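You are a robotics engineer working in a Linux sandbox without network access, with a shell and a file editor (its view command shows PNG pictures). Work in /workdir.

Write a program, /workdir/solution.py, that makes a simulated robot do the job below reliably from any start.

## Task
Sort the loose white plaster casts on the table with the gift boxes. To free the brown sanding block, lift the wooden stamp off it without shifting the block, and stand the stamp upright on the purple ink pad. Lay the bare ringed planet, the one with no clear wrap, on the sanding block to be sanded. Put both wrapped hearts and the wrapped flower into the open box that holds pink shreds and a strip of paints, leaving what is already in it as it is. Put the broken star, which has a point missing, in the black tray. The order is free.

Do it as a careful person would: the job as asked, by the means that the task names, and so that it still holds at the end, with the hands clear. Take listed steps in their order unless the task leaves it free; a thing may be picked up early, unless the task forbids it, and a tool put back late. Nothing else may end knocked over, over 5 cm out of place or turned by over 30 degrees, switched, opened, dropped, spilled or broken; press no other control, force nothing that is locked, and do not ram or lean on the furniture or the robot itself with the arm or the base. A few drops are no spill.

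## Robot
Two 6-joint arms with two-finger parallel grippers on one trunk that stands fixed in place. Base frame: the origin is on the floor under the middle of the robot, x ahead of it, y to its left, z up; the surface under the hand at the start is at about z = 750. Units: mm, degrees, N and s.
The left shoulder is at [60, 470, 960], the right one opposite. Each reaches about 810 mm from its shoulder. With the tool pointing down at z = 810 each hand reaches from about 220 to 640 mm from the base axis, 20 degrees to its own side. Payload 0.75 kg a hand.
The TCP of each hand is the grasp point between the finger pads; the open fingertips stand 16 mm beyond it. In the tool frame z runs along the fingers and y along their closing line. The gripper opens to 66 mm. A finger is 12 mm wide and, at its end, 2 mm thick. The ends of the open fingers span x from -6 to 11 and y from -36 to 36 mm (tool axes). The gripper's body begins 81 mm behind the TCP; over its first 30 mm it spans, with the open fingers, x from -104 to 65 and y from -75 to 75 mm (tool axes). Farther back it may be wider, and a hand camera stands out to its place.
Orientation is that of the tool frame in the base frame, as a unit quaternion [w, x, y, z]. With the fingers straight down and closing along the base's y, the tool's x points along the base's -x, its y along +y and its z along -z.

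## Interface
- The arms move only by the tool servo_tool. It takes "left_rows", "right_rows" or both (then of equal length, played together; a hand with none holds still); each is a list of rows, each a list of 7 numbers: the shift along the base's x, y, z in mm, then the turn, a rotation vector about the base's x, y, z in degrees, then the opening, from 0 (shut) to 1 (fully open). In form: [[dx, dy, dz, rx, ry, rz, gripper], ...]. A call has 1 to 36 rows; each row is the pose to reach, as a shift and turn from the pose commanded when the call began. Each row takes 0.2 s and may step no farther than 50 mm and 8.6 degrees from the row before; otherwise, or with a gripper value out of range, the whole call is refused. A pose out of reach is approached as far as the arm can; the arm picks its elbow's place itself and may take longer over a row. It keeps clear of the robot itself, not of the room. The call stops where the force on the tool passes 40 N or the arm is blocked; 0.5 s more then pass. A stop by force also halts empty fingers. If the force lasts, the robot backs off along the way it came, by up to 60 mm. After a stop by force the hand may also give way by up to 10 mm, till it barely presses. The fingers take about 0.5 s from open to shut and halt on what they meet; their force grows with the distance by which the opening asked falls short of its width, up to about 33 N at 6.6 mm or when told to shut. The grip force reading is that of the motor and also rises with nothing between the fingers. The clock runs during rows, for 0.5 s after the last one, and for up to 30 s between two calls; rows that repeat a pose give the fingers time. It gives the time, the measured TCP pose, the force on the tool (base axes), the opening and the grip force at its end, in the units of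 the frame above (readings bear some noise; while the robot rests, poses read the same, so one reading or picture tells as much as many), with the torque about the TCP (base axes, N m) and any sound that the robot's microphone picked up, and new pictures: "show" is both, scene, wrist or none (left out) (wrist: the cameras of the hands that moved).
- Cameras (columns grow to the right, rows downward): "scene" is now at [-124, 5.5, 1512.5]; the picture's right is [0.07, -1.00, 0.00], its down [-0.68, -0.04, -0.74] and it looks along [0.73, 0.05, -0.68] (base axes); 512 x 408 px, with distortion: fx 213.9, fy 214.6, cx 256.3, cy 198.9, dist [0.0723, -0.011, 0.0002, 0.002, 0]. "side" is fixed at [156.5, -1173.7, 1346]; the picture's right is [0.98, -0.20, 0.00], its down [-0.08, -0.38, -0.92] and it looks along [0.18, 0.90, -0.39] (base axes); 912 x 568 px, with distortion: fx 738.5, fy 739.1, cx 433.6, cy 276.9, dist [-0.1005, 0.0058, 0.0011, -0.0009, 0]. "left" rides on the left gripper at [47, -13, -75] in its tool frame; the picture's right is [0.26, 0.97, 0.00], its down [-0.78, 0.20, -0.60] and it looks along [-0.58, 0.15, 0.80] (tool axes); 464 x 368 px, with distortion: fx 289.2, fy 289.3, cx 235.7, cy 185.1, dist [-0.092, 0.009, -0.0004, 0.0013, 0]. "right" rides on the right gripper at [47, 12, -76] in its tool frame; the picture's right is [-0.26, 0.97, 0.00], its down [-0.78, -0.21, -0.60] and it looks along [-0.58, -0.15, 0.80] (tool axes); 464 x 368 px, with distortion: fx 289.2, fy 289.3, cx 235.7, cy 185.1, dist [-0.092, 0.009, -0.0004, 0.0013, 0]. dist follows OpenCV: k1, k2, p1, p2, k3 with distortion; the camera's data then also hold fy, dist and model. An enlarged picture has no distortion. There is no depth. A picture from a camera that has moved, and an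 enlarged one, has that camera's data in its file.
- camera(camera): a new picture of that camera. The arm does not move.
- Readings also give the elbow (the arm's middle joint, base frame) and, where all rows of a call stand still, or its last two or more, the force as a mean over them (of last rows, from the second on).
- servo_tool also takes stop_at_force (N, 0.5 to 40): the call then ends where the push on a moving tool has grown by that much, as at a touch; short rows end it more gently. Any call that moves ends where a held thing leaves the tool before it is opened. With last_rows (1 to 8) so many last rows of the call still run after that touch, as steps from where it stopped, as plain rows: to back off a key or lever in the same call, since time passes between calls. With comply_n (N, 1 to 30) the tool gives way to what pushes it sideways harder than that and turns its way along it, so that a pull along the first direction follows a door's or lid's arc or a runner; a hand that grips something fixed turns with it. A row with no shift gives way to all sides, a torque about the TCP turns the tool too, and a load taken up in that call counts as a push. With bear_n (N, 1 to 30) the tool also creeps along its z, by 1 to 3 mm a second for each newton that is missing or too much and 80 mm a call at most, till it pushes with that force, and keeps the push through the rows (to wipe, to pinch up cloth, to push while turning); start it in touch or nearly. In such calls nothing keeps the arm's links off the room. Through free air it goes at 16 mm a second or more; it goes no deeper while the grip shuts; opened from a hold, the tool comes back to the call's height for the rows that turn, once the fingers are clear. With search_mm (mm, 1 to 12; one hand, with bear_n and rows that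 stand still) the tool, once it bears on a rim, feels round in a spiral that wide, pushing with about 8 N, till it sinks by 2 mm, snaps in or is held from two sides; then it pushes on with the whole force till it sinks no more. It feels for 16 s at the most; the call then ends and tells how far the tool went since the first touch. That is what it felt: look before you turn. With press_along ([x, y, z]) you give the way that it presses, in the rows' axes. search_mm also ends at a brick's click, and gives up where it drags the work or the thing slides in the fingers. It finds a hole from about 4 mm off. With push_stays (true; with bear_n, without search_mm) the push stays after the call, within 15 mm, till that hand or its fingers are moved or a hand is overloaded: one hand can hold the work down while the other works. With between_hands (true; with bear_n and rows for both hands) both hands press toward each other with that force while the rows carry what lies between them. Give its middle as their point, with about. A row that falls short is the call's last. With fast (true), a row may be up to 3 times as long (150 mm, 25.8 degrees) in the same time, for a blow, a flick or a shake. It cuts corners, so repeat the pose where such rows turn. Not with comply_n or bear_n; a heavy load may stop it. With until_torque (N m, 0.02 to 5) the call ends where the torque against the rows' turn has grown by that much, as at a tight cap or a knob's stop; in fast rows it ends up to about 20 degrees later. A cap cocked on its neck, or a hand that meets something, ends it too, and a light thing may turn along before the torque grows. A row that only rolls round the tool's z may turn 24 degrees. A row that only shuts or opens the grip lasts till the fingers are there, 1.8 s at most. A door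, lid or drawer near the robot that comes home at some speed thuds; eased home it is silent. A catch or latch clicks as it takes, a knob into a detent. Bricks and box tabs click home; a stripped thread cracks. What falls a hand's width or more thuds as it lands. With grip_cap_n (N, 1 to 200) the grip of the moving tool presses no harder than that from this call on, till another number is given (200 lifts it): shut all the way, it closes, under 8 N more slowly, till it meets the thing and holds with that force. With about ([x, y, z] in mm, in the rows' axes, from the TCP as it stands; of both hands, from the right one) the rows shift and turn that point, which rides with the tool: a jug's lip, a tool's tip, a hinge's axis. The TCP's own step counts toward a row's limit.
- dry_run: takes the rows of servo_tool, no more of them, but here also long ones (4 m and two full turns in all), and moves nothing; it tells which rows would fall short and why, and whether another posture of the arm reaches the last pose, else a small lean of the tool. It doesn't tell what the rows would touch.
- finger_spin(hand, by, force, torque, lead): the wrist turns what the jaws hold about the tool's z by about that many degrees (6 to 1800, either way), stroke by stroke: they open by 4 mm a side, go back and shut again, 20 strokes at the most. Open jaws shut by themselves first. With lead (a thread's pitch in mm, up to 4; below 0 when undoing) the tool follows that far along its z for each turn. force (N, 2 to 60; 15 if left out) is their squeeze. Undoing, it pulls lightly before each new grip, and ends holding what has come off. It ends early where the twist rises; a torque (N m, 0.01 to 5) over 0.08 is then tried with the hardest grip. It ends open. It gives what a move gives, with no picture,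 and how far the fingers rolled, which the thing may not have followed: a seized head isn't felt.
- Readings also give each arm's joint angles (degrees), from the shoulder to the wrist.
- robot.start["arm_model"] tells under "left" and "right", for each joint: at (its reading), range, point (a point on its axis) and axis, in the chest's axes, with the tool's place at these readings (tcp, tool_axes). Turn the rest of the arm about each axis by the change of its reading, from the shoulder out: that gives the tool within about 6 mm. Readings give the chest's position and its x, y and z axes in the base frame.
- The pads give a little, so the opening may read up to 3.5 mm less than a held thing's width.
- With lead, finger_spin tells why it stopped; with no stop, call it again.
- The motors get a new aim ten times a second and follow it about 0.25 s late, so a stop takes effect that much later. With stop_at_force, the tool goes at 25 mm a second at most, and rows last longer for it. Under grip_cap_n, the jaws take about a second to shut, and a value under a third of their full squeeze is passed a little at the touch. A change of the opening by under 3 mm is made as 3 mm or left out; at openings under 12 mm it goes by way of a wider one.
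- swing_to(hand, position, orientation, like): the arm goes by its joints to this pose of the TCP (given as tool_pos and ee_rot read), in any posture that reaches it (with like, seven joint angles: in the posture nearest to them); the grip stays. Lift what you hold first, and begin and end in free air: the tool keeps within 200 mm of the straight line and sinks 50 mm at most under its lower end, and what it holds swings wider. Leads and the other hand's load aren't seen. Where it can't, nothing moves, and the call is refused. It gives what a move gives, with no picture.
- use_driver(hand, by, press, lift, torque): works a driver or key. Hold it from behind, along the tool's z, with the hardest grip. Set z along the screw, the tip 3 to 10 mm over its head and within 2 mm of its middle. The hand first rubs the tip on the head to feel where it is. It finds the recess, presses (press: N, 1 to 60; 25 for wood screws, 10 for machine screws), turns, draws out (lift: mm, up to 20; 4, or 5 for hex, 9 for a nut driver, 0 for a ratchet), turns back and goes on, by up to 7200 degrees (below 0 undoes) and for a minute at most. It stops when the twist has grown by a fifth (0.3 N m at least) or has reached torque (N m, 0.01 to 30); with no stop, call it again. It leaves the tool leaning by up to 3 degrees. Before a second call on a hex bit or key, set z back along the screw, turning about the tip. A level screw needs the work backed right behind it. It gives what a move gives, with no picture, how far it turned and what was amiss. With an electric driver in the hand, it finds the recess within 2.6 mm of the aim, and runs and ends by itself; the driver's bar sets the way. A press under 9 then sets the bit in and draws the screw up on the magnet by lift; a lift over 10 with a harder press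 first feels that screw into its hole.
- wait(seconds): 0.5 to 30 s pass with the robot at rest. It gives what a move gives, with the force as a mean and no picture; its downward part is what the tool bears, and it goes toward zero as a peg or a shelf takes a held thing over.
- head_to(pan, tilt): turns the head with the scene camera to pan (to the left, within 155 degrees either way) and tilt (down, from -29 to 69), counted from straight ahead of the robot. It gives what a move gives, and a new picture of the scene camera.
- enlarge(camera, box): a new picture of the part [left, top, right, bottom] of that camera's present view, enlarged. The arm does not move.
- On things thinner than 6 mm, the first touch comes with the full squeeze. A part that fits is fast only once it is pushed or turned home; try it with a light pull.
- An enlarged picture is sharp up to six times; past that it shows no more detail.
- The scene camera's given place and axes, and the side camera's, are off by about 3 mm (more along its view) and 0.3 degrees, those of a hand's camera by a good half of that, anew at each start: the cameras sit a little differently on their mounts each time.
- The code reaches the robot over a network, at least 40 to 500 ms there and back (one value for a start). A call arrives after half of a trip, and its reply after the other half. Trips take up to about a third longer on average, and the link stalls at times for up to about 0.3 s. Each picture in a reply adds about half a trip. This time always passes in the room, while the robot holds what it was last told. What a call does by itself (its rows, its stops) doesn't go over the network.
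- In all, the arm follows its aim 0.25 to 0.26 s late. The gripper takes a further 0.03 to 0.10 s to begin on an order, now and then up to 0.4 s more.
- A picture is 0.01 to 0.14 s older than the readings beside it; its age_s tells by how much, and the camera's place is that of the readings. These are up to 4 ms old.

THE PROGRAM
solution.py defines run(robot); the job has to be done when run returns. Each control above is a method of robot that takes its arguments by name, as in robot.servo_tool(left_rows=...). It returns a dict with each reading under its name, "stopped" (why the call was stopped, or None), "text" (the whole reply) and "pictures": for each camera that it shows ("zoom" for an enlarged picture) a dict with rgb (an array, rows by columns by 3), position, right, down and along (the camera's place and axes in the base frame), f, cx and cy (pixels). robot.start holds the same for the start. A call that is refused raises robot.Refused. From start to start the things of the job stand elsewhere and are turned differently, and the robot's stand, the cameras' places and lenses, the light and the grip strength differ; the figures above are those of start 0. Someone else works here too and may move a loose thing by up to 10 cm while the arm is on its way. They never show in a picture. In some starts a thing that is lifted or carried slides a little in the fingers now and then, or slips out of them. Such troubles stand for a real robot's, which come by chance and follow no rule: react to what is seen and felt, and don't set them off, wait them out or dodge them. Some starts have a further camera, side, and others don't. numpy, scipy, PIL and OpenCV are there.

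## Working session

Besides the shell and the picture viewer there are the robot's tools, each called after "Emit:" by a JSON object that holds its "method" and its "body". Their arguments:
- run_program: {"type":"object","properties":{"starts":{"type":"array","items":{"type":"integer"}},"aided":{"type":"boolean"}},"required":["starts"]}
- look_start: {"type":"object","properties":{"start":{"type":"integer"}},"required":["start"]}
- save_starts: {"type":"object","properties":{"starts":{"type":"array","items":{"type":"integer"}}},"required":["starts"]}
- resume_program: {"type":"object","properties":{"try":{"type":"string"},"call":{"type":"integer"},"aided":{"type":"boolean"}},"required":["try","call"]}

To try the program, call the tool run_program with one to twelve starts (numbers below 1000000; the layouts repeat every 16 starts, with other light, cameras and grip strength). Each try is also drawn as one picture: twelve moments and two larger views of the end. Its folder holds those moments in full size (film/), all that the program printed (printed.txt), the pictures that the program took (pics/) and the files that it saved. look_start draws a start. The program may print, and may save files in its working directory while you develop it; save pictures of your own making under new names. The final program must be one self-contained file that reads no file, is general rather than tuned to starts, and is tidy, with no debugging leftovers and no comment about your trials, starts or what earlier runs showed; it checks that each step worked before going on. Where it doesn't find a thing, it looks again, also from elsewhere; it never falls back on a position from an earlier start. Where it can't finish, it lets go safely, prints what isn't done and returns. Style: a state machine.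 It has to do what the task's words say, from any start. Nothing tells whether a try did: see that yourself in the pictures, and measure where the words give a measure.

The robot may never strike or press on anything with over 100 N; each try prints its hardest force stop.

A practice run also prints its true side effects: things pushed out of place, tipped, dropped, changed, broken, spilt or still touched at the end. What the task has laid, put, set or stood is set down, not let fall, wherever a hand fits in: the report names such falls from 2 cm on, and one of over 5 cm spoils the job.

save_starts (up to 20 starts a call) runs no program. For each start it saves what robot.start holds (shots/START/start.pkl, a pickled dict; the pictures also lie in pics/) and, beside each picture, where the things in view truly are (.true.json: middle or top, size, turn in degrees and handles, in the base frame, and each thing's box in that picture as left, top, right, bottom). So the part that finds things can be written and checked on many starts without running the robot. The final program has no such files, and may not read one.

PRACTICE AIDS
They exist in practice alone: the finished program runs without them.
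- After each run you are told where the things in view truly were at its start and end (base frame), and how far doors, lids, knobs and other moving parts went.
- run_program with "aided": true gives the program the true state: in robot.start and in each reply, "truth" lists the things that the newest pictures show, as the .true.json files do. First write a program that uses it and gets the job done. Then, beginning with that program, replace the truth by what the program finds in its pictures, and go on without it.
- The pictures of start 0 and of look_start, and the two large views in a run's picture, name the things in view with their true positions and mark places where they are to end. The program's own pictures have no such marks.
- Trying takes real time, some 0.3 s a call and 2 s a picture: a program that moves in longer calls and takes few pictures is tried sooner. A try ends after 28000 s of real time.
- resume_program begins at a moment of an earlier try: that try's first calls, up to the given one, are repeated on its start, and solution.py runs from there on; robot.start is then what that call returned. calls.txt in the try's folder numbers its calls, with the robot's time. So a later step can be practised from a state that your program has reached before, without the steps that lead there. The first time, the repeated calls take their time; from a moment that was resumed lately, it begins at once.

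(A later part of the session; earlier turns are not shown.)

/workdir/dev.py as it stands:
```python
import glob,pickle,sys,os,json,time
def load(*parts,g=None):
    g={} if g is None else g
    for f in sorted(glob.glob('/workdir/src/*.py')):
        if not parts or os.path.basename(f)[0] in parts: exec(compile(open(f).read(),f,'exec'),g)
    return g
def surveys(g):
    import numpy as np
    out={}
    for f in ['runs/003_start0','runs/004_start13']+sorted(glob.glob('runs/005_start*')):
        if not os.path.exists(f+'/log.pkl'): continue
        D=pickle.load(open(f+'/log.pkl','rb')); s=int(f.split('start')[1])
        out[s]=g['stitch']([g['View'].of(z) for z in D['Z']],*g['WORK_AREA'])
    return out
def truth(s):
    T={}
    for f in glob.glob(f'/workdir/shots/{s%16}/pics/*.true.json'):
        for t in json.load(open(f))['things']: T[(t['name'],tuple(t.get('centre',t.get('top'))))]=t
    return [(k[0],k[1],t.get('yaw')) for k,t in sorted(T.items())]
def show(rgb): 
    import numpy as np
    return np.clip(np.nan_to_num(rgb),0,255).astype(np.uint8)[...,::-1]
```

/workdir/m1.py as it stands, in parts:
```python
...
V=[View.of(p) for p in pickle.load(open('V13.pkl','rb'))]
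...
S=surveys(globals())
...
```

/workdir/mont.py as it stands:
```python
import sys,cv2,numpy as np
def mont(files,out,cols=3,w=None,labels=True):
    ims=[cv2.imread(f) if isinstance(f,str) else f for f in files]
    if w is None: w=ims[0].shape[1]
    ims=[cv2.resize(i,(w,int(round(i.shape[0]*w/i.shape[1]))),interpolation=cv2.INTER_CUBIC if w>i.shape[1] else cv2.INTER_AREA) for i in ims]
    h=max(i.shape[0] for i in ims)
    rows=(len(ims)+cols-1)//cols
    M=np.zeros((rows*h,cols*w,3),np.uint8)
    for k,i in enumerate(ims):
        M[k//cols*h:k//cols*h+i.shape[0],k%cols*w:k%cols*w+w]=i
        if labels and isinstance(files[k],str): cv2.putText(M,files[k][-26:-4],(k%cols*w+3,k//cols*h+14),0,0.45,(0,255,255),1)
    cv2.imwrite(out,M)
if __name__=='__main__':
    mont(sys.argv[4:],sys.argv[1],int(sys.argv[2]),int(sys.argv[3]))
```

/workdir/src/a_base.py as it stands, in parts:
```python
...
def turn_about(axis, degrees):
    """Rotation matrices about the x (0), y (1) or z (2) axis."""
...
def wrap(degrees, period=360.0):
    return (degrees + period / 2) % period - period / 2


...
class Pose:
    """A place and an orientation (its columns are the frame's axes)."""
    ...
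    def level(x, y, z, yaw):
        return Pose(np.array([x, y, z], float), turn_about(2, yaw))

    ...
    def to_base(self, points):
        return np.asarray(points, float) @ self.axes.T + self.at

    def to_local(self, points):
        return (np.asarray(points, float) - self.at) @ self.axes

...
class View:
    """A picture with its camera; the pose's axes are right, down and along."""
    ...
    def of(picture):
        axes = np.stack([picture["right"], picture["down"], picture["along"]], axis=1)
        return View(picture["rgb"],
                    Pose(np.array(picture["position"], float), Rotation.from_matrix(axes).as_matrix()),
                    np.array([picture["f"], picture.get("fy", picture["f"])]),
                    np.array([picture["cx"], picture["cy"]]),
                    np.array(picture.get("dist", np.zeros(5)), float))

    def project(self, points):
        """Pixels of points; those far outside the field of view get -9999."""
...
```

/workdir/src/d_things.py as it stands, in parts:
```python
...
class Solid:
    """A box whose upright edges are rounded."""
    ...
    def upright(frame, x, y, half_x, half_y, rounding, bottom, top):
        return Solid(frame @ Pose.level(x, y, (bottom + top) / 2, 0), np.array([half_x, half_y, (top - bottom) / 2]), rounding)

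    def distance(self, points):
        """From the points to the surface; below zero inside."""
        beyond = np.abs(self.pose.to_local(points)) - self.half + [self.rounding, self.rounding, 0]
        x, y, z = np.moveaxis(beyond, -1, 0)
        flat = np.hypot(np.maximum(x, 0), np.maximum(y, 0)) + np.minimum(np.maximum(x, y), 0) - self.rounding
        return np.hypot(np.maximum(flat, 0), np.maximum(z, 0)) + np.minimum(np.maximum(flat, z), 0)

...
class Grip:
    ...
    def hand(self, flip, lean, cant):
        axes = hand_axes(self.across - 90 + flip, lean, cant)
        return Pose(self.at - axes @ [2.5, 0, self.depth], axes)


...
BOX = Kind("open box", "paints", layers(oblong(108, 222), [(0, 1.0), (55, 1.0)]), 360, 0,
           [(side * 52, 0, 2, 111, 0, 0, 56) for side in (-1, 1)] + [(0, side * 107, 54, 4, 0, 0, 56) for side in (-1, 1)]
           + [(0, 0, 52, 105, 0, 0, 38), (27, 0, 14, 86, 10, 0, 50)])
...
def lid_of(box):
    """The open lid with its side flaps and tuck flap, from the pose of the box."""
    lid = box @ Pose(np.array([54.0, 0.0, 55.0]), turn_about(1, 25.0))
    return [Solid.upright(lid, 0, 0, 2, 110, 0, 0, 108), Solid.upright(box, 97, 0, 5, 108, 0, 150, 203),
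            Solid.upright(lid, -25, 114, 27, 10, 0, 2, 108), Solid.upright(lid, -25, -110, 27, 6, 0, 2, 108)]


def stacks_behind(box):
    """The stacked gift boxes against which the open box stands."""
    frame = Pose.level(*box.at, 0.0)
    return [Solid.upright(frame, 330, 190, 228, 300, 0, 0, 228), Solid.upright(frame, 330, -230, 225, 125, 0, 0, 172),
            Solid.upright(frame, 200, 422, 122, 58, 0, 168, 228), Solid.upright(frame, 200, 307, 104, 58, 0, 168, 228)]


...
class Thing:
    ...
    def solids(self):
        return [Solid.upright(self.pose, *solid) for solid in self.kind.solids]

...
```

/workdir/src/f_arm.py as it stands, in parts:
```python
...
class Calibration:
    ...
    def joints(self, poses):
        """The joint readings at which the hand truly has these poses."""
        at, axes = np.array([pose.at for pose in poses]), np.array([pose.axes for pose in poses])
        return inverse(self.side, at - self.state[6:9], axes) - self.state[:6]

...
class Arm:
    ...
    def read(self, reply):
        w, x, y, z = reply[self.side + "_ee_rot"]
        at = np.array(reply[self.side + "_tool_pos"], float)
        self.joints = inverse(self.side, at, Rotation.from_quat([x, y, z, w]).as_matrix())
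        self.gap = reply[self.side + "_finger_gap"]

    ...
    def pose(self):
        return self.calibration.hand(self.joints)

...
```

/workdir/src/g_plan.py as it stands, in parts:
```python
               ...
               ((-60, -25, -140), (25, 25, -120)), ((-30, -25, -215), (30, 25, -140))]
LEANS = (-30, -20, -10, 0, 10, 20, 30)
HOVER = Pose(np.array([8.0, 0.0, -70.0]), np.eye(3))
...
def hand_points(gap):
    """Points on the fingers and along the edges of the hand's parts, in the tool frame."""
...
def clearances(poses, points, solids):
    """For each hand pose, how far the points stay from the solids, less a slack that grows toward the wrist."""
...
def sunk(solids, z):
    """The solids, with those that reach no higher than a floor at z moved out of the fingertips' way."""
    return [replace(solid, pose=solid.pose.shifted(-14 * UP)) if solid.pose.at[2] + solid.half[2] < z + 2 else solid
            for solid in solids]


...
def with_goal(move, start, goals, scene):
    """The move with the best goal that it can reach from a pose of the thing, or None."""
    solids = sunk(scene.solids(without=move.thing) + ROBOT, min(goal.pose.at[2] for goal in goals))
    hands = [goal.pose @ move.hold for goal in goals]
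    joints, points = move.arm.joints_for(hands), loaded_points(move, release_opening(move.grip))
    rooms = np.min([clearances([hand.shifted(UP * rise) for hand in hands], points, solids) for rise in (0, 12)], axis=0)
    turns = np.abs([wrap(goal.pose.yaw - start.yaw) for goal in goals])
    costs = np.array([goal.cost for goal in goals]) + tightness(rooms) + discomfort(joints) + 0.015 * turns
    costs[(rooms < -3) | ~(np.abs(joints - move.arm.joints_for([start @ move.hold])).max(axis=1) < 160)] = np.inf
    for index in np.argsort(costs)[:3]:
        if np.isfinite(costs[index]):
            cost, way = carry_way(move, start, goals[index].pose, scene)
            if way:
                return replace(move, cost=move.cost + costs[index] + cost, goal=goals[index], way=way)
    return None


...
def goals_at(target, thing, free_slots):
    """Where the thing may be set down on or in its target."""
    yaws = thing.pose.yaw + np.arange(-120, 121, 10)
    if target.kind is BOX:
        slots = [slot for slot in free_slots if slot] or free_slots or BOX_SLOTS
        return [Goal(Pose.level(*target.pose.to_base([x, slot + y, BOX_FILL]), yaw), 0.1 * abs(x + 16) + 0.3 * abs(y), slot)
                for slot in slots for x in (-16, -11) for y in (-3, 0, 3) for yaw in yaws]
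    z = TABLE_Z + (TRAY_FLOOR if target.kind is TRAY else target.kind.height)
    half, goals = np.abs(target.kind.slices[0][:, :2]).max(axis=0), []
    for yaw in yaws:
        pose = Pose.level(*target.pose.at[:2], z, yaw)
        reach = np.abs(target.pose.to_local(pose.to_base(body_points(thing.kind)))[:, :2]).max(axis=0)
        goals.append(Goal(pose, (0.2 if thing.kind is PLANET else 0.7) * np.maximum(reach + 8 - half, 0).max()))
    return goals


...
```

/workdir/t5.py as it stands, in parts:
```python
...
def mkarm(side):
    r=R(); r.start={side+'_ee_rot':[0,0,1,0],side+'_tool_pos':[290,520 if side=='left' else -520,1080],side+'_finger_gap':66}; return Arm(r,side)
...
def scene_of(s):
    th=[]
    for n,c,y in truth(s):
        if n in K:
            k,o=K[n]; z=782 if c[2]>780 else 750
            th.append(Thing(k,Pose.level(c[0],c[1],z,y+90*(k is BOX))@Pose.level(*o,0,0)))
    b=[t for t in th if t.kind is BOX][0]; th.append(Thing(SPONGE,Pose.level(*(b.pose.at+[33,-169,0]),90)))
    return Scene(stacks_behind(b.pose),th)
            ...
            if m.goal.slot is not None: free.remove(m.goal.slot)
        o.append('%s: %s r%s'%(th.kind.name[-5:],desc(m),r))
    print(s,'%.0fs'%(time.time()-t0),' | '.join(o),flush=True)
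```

```bash
cd /workdir; cat > m3.py <<'E'
from m1 import *
import json
def pic(f):
    j=json.load(open(f[:-4]+'.json')); j['rgb']=cv2.imread(f)[...,::-1]; return View.of(j)
def zoomed(v,pts,lines,w=600,pad=10):
    p=v.project(pts); ok=(p>-999).all(1); lo=np.maximum(p[ok].min(0)-pad,0); hi=np.minimum(p[ok].max(0)+pad,v.rgb.shape[1::-1]); k=w/(hi-lo).max()
    M=np.array([[k,0,-k*lo[0]],[0,k,-k*lo[1]]]); im=cv2.warpAffine(show(np.nan_to_num(v.rgb)**.8*3.0).copy(),M,(w,w),flags=cv2.INTER_CUBIC)
    for L in lines:
        q=v.project(L)
        if (q>-999).all(): cv2.polylines(im,[np.round((q-lo)*k).astype(np.int32)],True,(0,0,255),1,cv2.LINE_AA)
    return im
def model(b):
    lid=b@Pose(np.array([54.,0,55]),turn_about(1,25.))
    return [b.to_base([[-54,-111,55],[54,-111,55],[54,111,55],[-54,111,55]]),lid.to_base([[0,-106,0],[0,106,0],[0,106,108],[0,-106,108]])]+[lid.to_base([[0,y,0],[-50,y,0],[-50,y,108],[0,y,108]]) for y in (-106,106)]
ims=[]
for s,v,off in [(13,S[13],(-3,4)),(16,S[16],(-4,-8)),(19,S[19],(-3,-2)),(13,V[14],(-3,4)),(13,V[11],(-3,4)),(13,V[20],(-3,4))]:
    c=[np.array(p) for n,p,y in truth(s) if n=='sample box'][0]; b=Pose.level(c[0]+off[0],c[1]+off[1],750,2); L=model(b); ims.append(zoomed(v,np.concatenate(L),L))
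mont(ims,'v/a.png',3)
E
python3 m3.py
```

```text
right [ 0.4 -1.8  2.4 -0.8  3.3 -4.6 23.1 12.5 -3.4] 4.435963921713665
left [ 0.8  0.7  0.5  0.1 -0.8  0.2  0.2 -1.9  4.4] 2.4664610650483523
```

View /workdir/v/a.png

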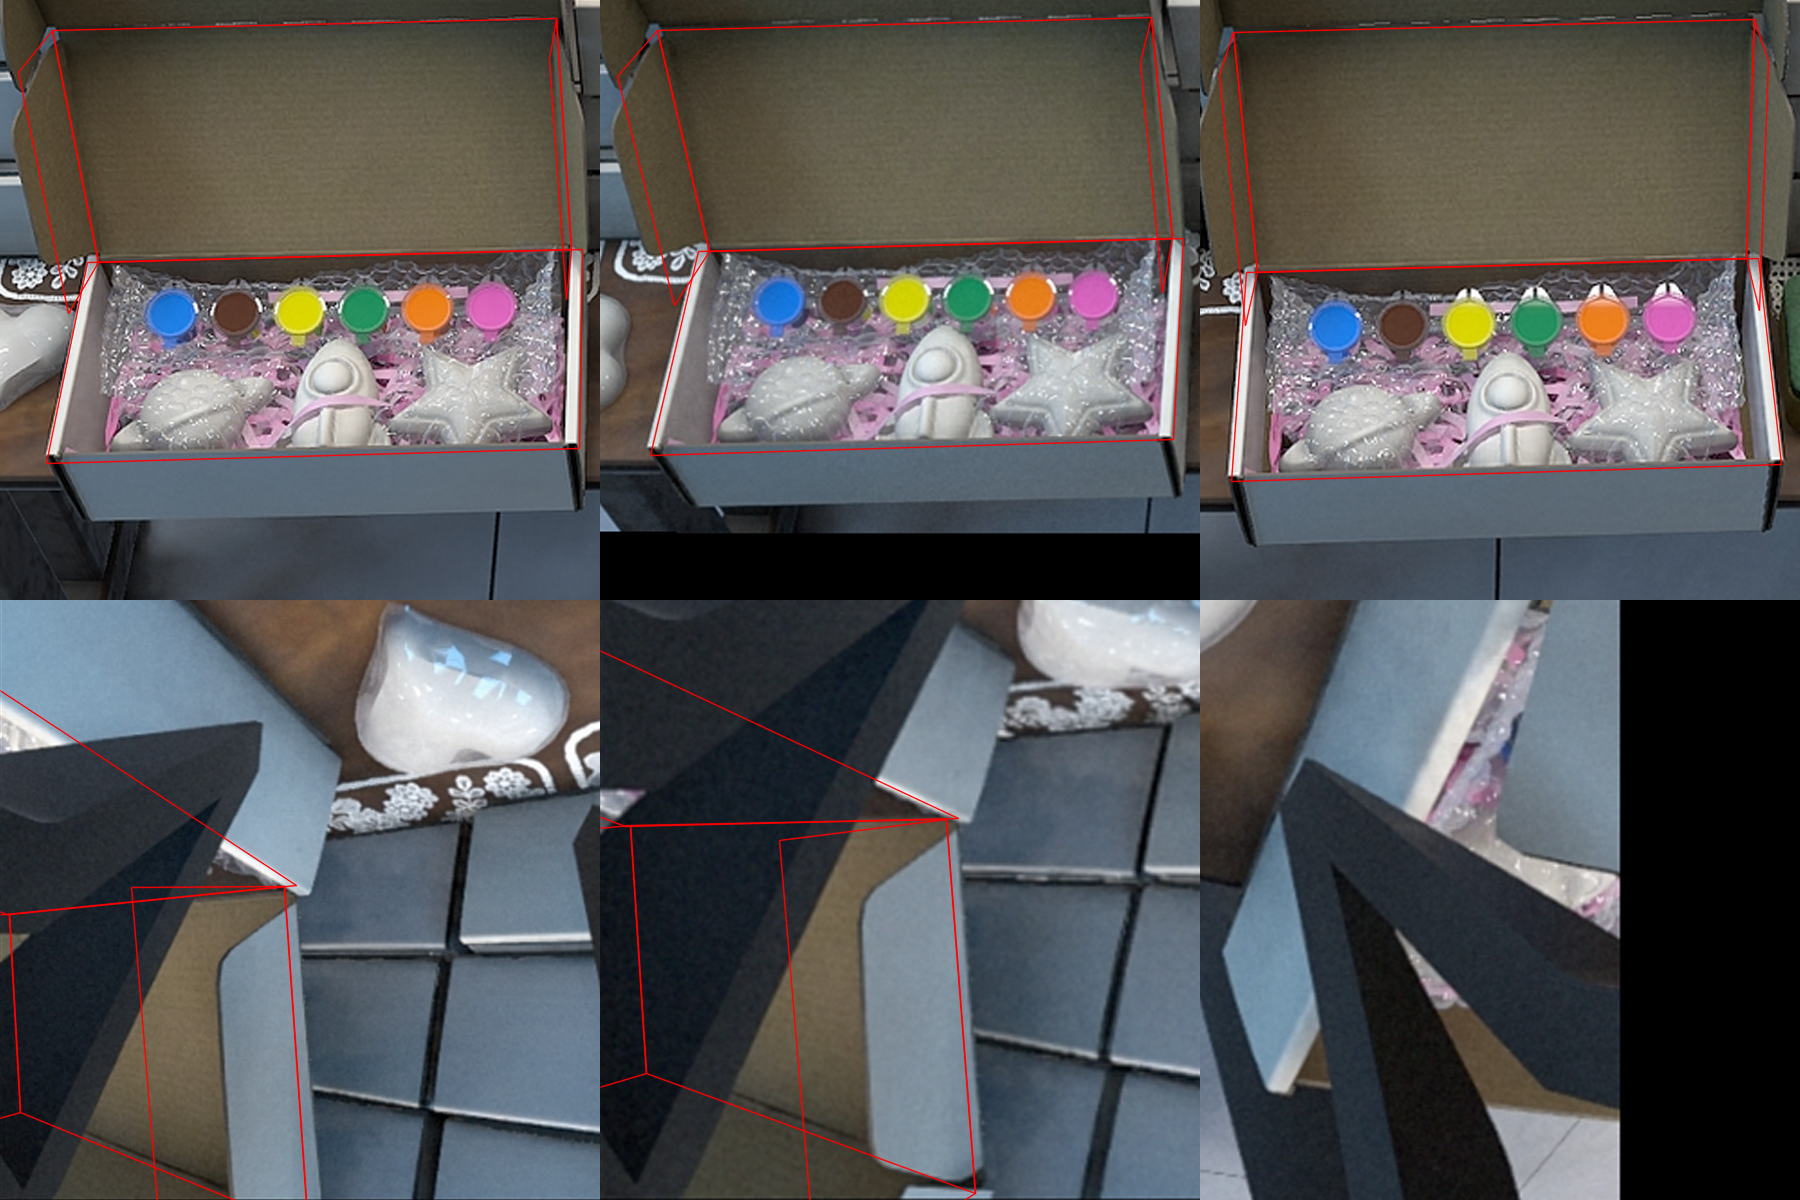

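```bash
cd /workdir; cat >> m3.py <<'E'
cases=[(13,S[13],(-3,4)),(16,S[16],(-4,-8)),(19,S[19],(-3,-2)),(13,V[14],(-3,4)),(13,V[11],(-3,4))]
def tri(picks):
    fs=[]
    for i,px in picks.items():
        s,v,off=cases[i]; c=[np.array(p) for n,p,y in truth(s) if n=='sample box'][0]; b=Pose.level(c[0]+off[0],c[1]+off[1],750,2); pts=np.concatenate(model(b))
        p=v.project(pts); ok=(p>-999).all(1); lo=np.maximum(p[ok].min(0)-10,0); hi=np.minimum(p[ok].max(0)+10,v.rgb.shape[1::-1]); k=600/(hi-lo).max()
        fs.append((v,b,np.array(px)/k+lo))
    r=least_squares(lambda x: np.concatenate([v.project(b.to_base(x))-u for v,b,u in fs]),[40,110,100]); lid=Pose(np.array([54.,0,55]),turn_about(1,25.))
    print(r.x,lid.to_local(r.x),np.abs(r.fun).max())
tri({0:(55,250),1:(52,247),3:(220,370),4:(263,305)})
tri({0:(15,125),1:(14,125),4:(273,550)})
tri({0:(97,257),1:(108,252),3:(297,297),4:(355,228)})
tri({0:(58,42),1:(62,42),4:(372,568)})
ims=[]
for s,v,off in [(16,S[16],(-4,-8)),(22,S[22],(-4,3))]:
    c=[np.array(p) for n,p,y in truth(s) if n=='sample box'][0]; b=Pose.level(c[0]+off[0],c[1]+off[1],750,2); L=model(b)[1:2]+[b.to_base([[99,-106,153],[99,106,153],[95,106,201],[95,-106,201]])]; ims.append(zoomed(v,np.concatenate(L),L,pad=40))
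v=pic('start0/pics/000_side.png'); b=Pose.level(332,229,750,2); ims.append(zoomed(pic('runs/005_start16/pics/000_side.png'),np.concatenate(model(b)),[],pad=40))
mont(ims,'v/a.png',3)
E
python3 m3.py
```

```text
right [ 0.4 -1.8  2.4 -0.8  3.3 -4.6 23.1 12.5 -3.4] 4.435963921713665
left [ 0.8  0.7  0.5  0.1 -0.8  0.2  0.2 -1.9  4.4] 2.4664610650483523
[ 32.9 114.5  87.5] [-32.8 114.5  20.5] 3.416562310234383
[ 54.1 116.8 142.3] [-36.8 116.8  79.1] 3.0915881068784756
[ 57.  107.3  55.8] [  2.3 107.3   2. ] 4.268204201497554
[ 98.1 105.  146.9] [  1.1 105.  101.9] 0.767887182169261
```

View /workdir/v/a.png

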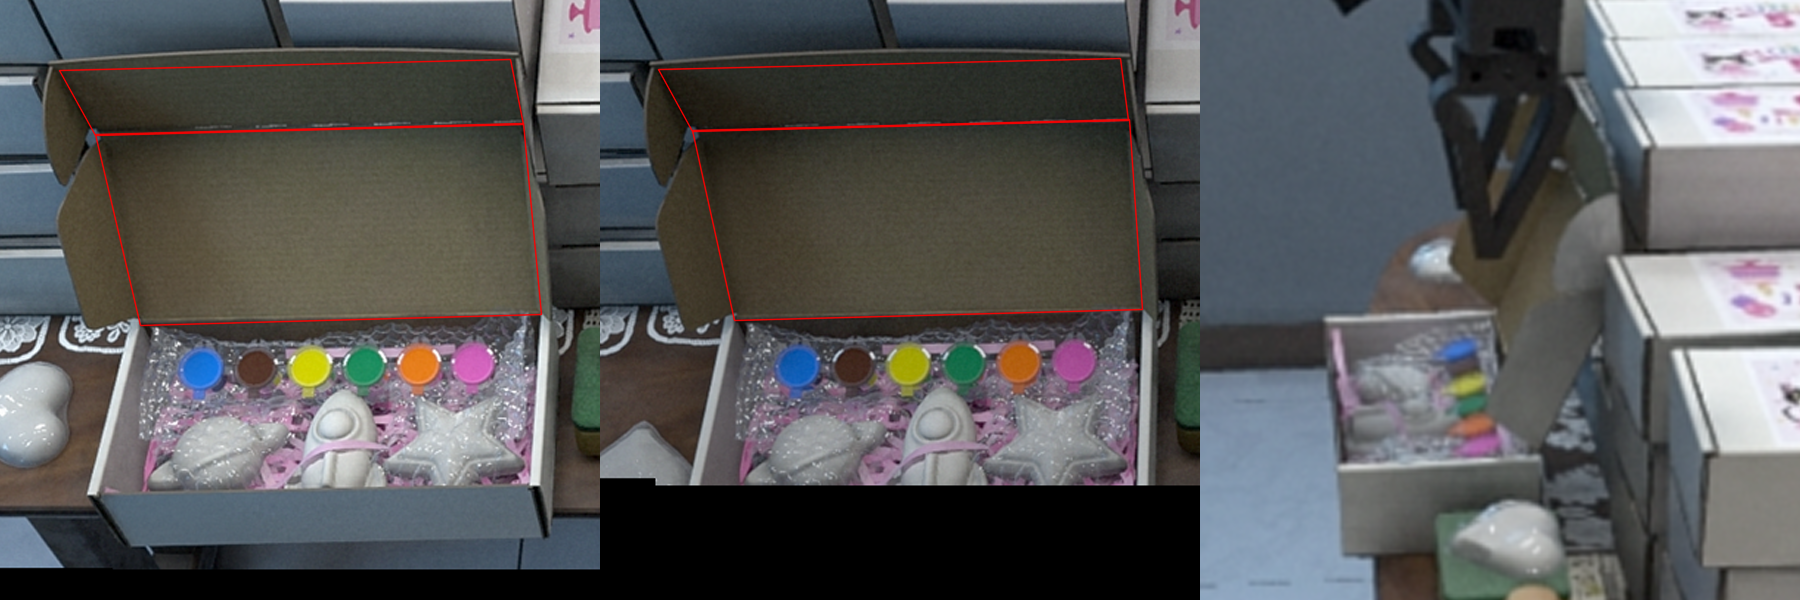

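```bash
cd /workdir; python3 - <<'E'
p='src/d_things.py'; s=open(p).read()
a=s.index("    return [Solid.upright(lid, 0, 0, 2, 110"); b=s.index("\n\n\ndef stacks_behind")
s=s[:a]+'''    return ([Solid.upright(lid, 0, 0, 2, 108, 0, 0, 108), Solid.upright(box, 97, 0, 4, 108, 0, 150, 203)]
            + [Solid.upright(lid, -18, side * 112, 18, 5, 0, 12, 100) for side in (-1, 1)]
            + [Solid.upright(box, 76, side * 111, 22, 4, 0, 150, 198) for side in (-1, 1)])'''+s[b:]
open(p,'w').write(s)
p='t5.py'; s=open(p).read()
s=s.replace("        o.append(","        if tk is BOX: o.append(")
open(p,'w').write(s)
p='src/g_plan.py'; s=open(p).read()
s=s.replace("LEANS = (-30, -20, -10, 0, 10, 20, 30)","LEANS = (-32, -24, -16, -8, 0, 8, 16, 24, 32)")
s=s.replace("yaws = thing.pose.yaw + np.arange(-120, 121, 10)","yaws = thing.pose.yaw + np.arange(-150, 151, 10)")
s=s.replace("+ 0.015 * turns","+ 0.025 * turns")
open(p,'w').write(s)
E
python3 t5.py 0 1 2 3 4 5 6 7 > v/p1.txt 2>&1 & python3 t5.py 8 9 10 11 12 13 14 15 > v/p2.txt 2>&1; wait; cat v/p1.txt v/p2.txt
```

```text
0 13s heart: l y-136 l-16 c5 q5=62 room7 t0 up100 bk0 cost29 r30 | lower: l y-137 l-32 c0 q5=22 room25 t-30 up26 bk15 cost31 r33 | heart: l y145 l-8 c5 q5=23 room12 t-20 up100 bk15 cost35 r31
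1 8s heart: r y-136 l-16 c5 q5=37 room7 t0 up26 bk30 cost29 r42 | lower: l y-125 l-16 c0 q5=32 room16 t-20 up100 bk0 cost23 r28 | heart: l y-133 l8 c5 q5=36 room3 t0 up100 bk15 cost39 r29
2 12s heart: l y-136 l-16 c5 q5=71 room7 t0 up100 bk0 cost29 r32 | lower: l y-155 l-8 c0 q5=19 room15 t0 up26 bk15 cost26 r32 | heart: NONE r
3 11s heart: r y44 l24 c5 q5=21 room11 t0 up100 bk15 cost39 r17 | lower: l y42 l24 c0 q5=34 room21 t-30 up100 bk0 cost25 r16 | heart: l y156 l0 c0 q5=44 room10 t70 up100 bk0 cost29 r41
4 11s heart: r y-136 l-16 c5 q5=37 room7 t0 up26 bk30 cost29 r42 | lower: l y-158 l-16 c0 q5=20 room16 t0 up26 bk15 cost27 r34 | heart: l y-138 l-8 c0 q5=36 room14 t-70 up40 bk30 cost25 r29
5 10s heart: r y-136 l-16 c5 q5=32 room7 t0 up100 bk0 cost29 r44 | lower: l y76 l16 c0 q5=33 room15 t-60 up26 bk15 cost22 r19 | heart: NONE r
6 11s heart: l y-136 l-16 c5 q5=68 room7 t0 up100 bk0 cost29 r33 | lower: l y88 l24 c-5 q5=26 room13 t-50 up26 bk15 cost32 r24 | heart: l y-133 l16 c5 q5=29 room2 t10 up100 bk15 cost45 r30
7 8s heart: r y-136 l-16 c5 q5=37 room7 t0 up26 bk30 cost29 r42 | lower: l y-56 l8 c5 q5=26 room9 t20 up100 bk0 cost29 r14 | heart: NONE r
8 11s heart: r y-136 l-24 c5 q5=34 room11 t0 up65 bk15 cost31 r42 | lower: l y-156 l-16 c0 q5=23 room17 t-10 up26 bk15 cost26 r30 | heart: l y-139 l0 c0 q5=42 room12 t-70 up100 bk15 cost22 r29
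9 9s heart: r y44 l24 c0 q5=29 room8 t10 up100 bk0 cost34 r21 | lower: l y-149 l-8 c0 q5=35 room14 t-30 up26 bk15 cost22 r31 | heart: l y135 l-24 c5 q5=19 room11 t-10 up100 bk15 cost42 r28
10 14s heart: l y-136 l-16 c5 q5=76 room7 t0 up26 bk30 cost30 r33 | lower: l y-126 l-24 c0 q5=21 room9 t-20 up26 bk15 cost29 r28 | heart: l y61 l24 c-5 q5=27 room13 t0 up100 bk15 cost39 r19
11 14s heart: r y-136 l-16 c5 q5=40 room7 t0 up100 bk0 cost29 r44 | lower: l y-140 l0 c0 q5=28 room10 t0 up26 bk30 cost23 r29 | heart: l y169 l0 c0 q5=31 room8 t-30 up100 bk0 cost29 r38
12 11s heart: r y-136 l-16 c5 q5=37 room7 t0 up100 bk0 cost29 r45 | lower: l y-117 l-16 c0 q5=28 room10 t-30 up26 bk15 cost25 r26 | heart: NONE r
13 11s heart: l y-136 l-16 c5 q5=76 room7 t0 up26 bk30 cost30 r33 | lower: l y68 l16 c0 q5=33 room10 t-30 up26 bk15 cost22 r16 | heart: NONE r
14 18s heart: l y-136 l-16 c5 q5=59 room7 t0 up100 bk0 cost29 r31 | lower: l y-166 l-8 c-5 q5=14 room12 t-20 up26 bk15 cost31 r37 | heart: l y70 l-8 c0 q5=26 room13 t0 up100 bk15 cost32 r17
15 12s heart: l y-136 l-16 c5 q5=76 room7 t0 up26 bk30 cost30 r33 | lower: l y-149 l0 c0 q5=33 room9 t0 up100 bk0 cost22 r31 | heart: NONE r
```

```bash
cd /workdir; cat > t6.py <<'E'
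from t5 import *
for s in (2,5,7,12,13,6,1):
    sc=scene_of(s); sc.things.remove(sc.one(FLOWER)); th=max(sc.all(HEART),key=lambda t:t.pose.at[1]); arm=mkarm('left'); solids=sunk(sc.solids(without=th)+ROBOT,750); res=[]
    for gi,g in enumerate(HEART.grips):
        for flip,lean,cant in itertools.product((0,180),range(-40,41,8),(-10,-5,0,5,10)):
            h=th.pose@g.hand(flip,lean,cant); pts=hand_points(66); r=[clearances([h],pts,[x])[0] for x in solids]; i=int(np.argmin(r)); P=h.to_base(pts); j=solids[i].distance(P).argmin()
            q=arm.calibration.joints([h])[0]
            res.append((round(r[i],1),int(wrap(th.pose.yaw+g.across-90+flip)),lean,cant,'q5=%d q6=%d'%(q[4],q[5]),'s%d'%i,pts[j].astype(int).tolist()))
    res.sort(reverse=True); print(s,th.pose.at-sc.one(BOX).pose.at,th.pose.yaw)
    for c in (0,5,10): print('    ',*[r for r in res if abs(r[3])==c][:3])
sc=scene_of(13); print([(i,(x.pose.at-sc.one(BOX).pose.at).round().tolist()) for i,x in enumerate(sc.solids(without=max(sc.all(HEART),key=lambda t:t.pose.at[1]))) if np.linalg.norm((x.pose.at-sc.one(BOX).pose.at)[:2])<170])
E
python3 t6.py
```

```text
2 [ -6.2 162.4   0. ] -167.0
     (np.float64(6.6), -33, 40, 0, 'q5=39 q6=179', 's13', [-20, -57, -37]) (np.float64(4.3), -33, 32, 0, 'q5=22 q6=176', 's16', [-16, -52, -24]) (np.float64(1.1), -33, 24, 0, 'q5=8 q6=163', 's16', [-16, -52, -24])
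     (np.float64(10.7), -33, 40, -5, 'q5=39 q6=171', 's16', [-16, -52, -24]) (np.float64(7.5), -33, 32, -5, 'q5=23 q6=161', 's16', [-16, -52, -24]) (np.float64(4.2), -33, 24, -5, 'q5=11 q6=131', 's16', [-16, -52, -24])
     (np.float64(14.0), -33, 40, -10, 'q5=40 q6=164', 's16', [-3, -35, 17]) (np.float64(10.9), -33, 32, -10, 'q5=25 q6=149', 's16', [-16, -52, -24]) (np.float64(8.8), 59, -24, -10, 'q5=36 q6=-22', 's0', [-105, -23, -143])
5 [ 31.1 172.5   0. ] -1.0
     (np.float64(18.3), -47, 32, 0, 'q5=16 q6=169', 's32', [-105, -23, -103]) (np.float64(16.2), -47, 40, 0, 'q5=32 q6=176', 's33', [32, -77, -98]) (np.float64(8.5), 133, -24, 0, 'q5=4 q6=-46', 's0', [32, -77, -70])
     (np.float64(20.5), -47, 40, -5, 'q5=32 q6=166', 's33', [32, -77, -98]) (np.float64(17.3), -47, 32, 5, 'q5=17 q6=-169', 's32', [-105, -23, -103]) (np.float64(12.7), -47, 32, -5, 'q5=18 q6=151', 's0', [-105, 23, -103])
     (np.float64(17.6), -47, 40, -10, 'q5=33 q6=156', 's0', [-105, 23, -103]) (np.float64(14.0), -47, 32, 10, 'q5=19 q6=-152', 's33', [32, -77, -98]) (np.float64(8.7), -47, 40, 10, 'q5=34 q6=-163', 's33', [32, -77, -98])
7 [ 34.5 160.    0. ] -90.0
     (np.float64(22.9), 136, -40, 0, 'q5=21 q6=-16', 's16', [8, 35, 17]) (np.float64(22.5), -44, 40, 0, 'q5=20 q6=162', 's16', [-16, -52, -24]) (np.float64(16.3), 136, -32, 0, 'q5=10 q6=-45', 's30', [68, 25, -62])
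     (np.float64(24.8), -44, 40, -5, 'q5=22 q6=147', 's16', [-3, -35, 17]) (np.float64(24.4), 136, -40, 5, 'q5=23 q6=-30', 's0', [32, -77, -70]) (np.float64(19.6), 136, -40, -5, 'q5=21 q6=0', 's16', [25, 57, -37])
     (np.float64(20.1), 136, -40, 10, 'q5=26 q6=-42', 's0', [32, -77, -70]) (np.float64(19.7), -44, 40, -10, 'q5=25 q6=135', 's0', [-105, 23, -103]) (np.float64(16.9), 136, -40, -10, 'q5=22 q6=14', 's16', [25, 57, -37])
12 [ 15.5 169.3   0. ] -9.0
     (np.float64(14.6), 125, -24, 0, 'q5=11 q6=-42', 's33', [-105, 23, -129]) (np.float64(10.1), -55, 32, 0, 'q5=22 q6=164', 's33', [32, -77, -98]) (np.float64(4.9), -55, 24, 0, 'q5=11 q6=133', 's32', [-105, -11, -103])
     (np.float64(16.9), -55, 32, -5, 'q5=24 q6=149', 's33', [32, -77, -98]) (np.float64(10.2), 125, -24, 5, 'q5=16 q6=-59', 's0', [32, -77, -70]) (np.float64(9.2), -55, 40, -5, 'q5=36 q6=166', 's33', [32, -77, -98])
     (np.float64(17.2), -55, 32, -10, 'q5=27 q6=137', 's0', [-17, 77, -70]) (np.float64(14.6), -55, 40, -10, 'q5=37 q6=156', 's33', [32, -77, -98]) (np.float64(11.9), 125, -32, 10, 'q5=27 q6=-39', 's0', [32, -77, -70])
13 [ 34.5 160.    0. ] -90.0
     (np.float64(22.9), 136, -40, 0, 'q5=28 q6=-20', 's16', [8, 35, 17]) (np.float64(22.5), -44, 40, 0, 'q5=28 q6=158', 's16', [-16, -52, -24]) (np.float64(16.3), 136, -32, 0, 'q5=18 q6=-42', 's30', [68, 25, -62])
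     (np.float64(24.8), -44, 40, -5, 'q5=30 q6=146', 's16', [-3, -35, 17]) (np.float64(24.4), 136, -40, 5, 'q5=30 q6=-31', 's0', [32, -77, -70]) (np.float64(19.6), 136, -40, -5, 'q5=28 q6=-7', 's16', [25, 57, -37])
     (np.float64(20.1), 136, -40, 10, 'q5=33 q6=-42', 's0', [32, -77, -70]) (np.float64(19.7), -44, 40, -10, 'q5=32 q6=136', 's0', [-105, 23, -103]) (np.float64(16.9), 136, -40, -10, 'q5=29 q6=5', 's16', [25, 57, -37])
6 [-15.5 161.8   0. ] 93.0
     (np.float64(5.3), -133, 24, 0, 'q5=40 q6=148', 's30', [-17, 77, -70]) (np.float64(-1.4), 139, -16, 0, 'q5=2 q6=-90', 's33', [-17, 77, -70]) (np.float64(-3.0), -133, 16, 0, 'q5=33 q6=138', 's30', [-17, 77, -70])
     (np.float64(10.6), -133, 24, 5, 'q5=37 q6=157', 's30', [-25, 61, -50]) (np.float64(6.1), -133, 32, 5, 'q5=45 q6=163', 's3', [30, 25, -215]) (np.float64(2.4), -133, 16, 5, 'q5=29 q6=148', 's30', [-17, 77, -70])
     (np.float64(16.3), -133, 24, 10, 'q5=35 q6=169', 's30', [-25, 61, -50]) (np.float64(14.5), -133, 32, 10, 'q5=43 q6=173', 's0', [32, 77, -98]) (np.float64(8.9), 47, -16, -10, 'q5=26 q6=-16', 's30', [32, -77, -70])
1 [  3.5 171.8   0. ] 93.0
     (np.float64(19.2), 139, -40, 0, 'q5=25 q6=-5', 's16', [25, 57, -37]) (np.float64(18.9), -41, 40, 0, 'q5=24 q6=173', 's16', [-20, -57, -37]) (np.float64(14.6), 139, -32, 0, 'q5=10 q6=-16', 's16', [25, 57, -37])
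     (np.float64(22.5), 139, -40, 5, 'q5=26 q6=-18', 's16', [8, 35, 17]) (np.float64(22.2), -41, 40, -5, 'q5=24 q6=160', 's16', [-3, -35, 17]) (np.float64(18.7), 139, -32, 5, 'q5=13 q6=-41', 's16', [21, 52, -24])
     (np.float64(23.0), 139, -40, 10, 'q5=27 q6=-30', 's16', [8, 35, 17]) (np.float64(23.0), -41, 40, -10, 'q5=27 q6=148', 's16', [-3, -35, 17]) (np.float64(21.7), 139, -32, 10, 'q5=17 q6=-56', 's16', [8, 35, 17])
[(13, [-52.0, -2.0, 28.0]), (14, [52.0, 2.0, 28.0]), (15, [4.0, -107.0, 28.0]), (16, [-4.0, 107.0, 28.0]), (17, [0.0, 0.0, 19.0]), (18, [27.0, 1.0, 25.0]), (24, [46.0, -155.0, 42.0]), (28, [77.0, 3.0, 104.0]), (29, [97.0, 3.0, 176.0]), (30, [65.0, -110.0, 113.0]), (31, [57.0, 114.0, 113.0]), (32, [80.0, -108.0, 174.0]), (33, [72.0, 114.0, 174.0])]
```

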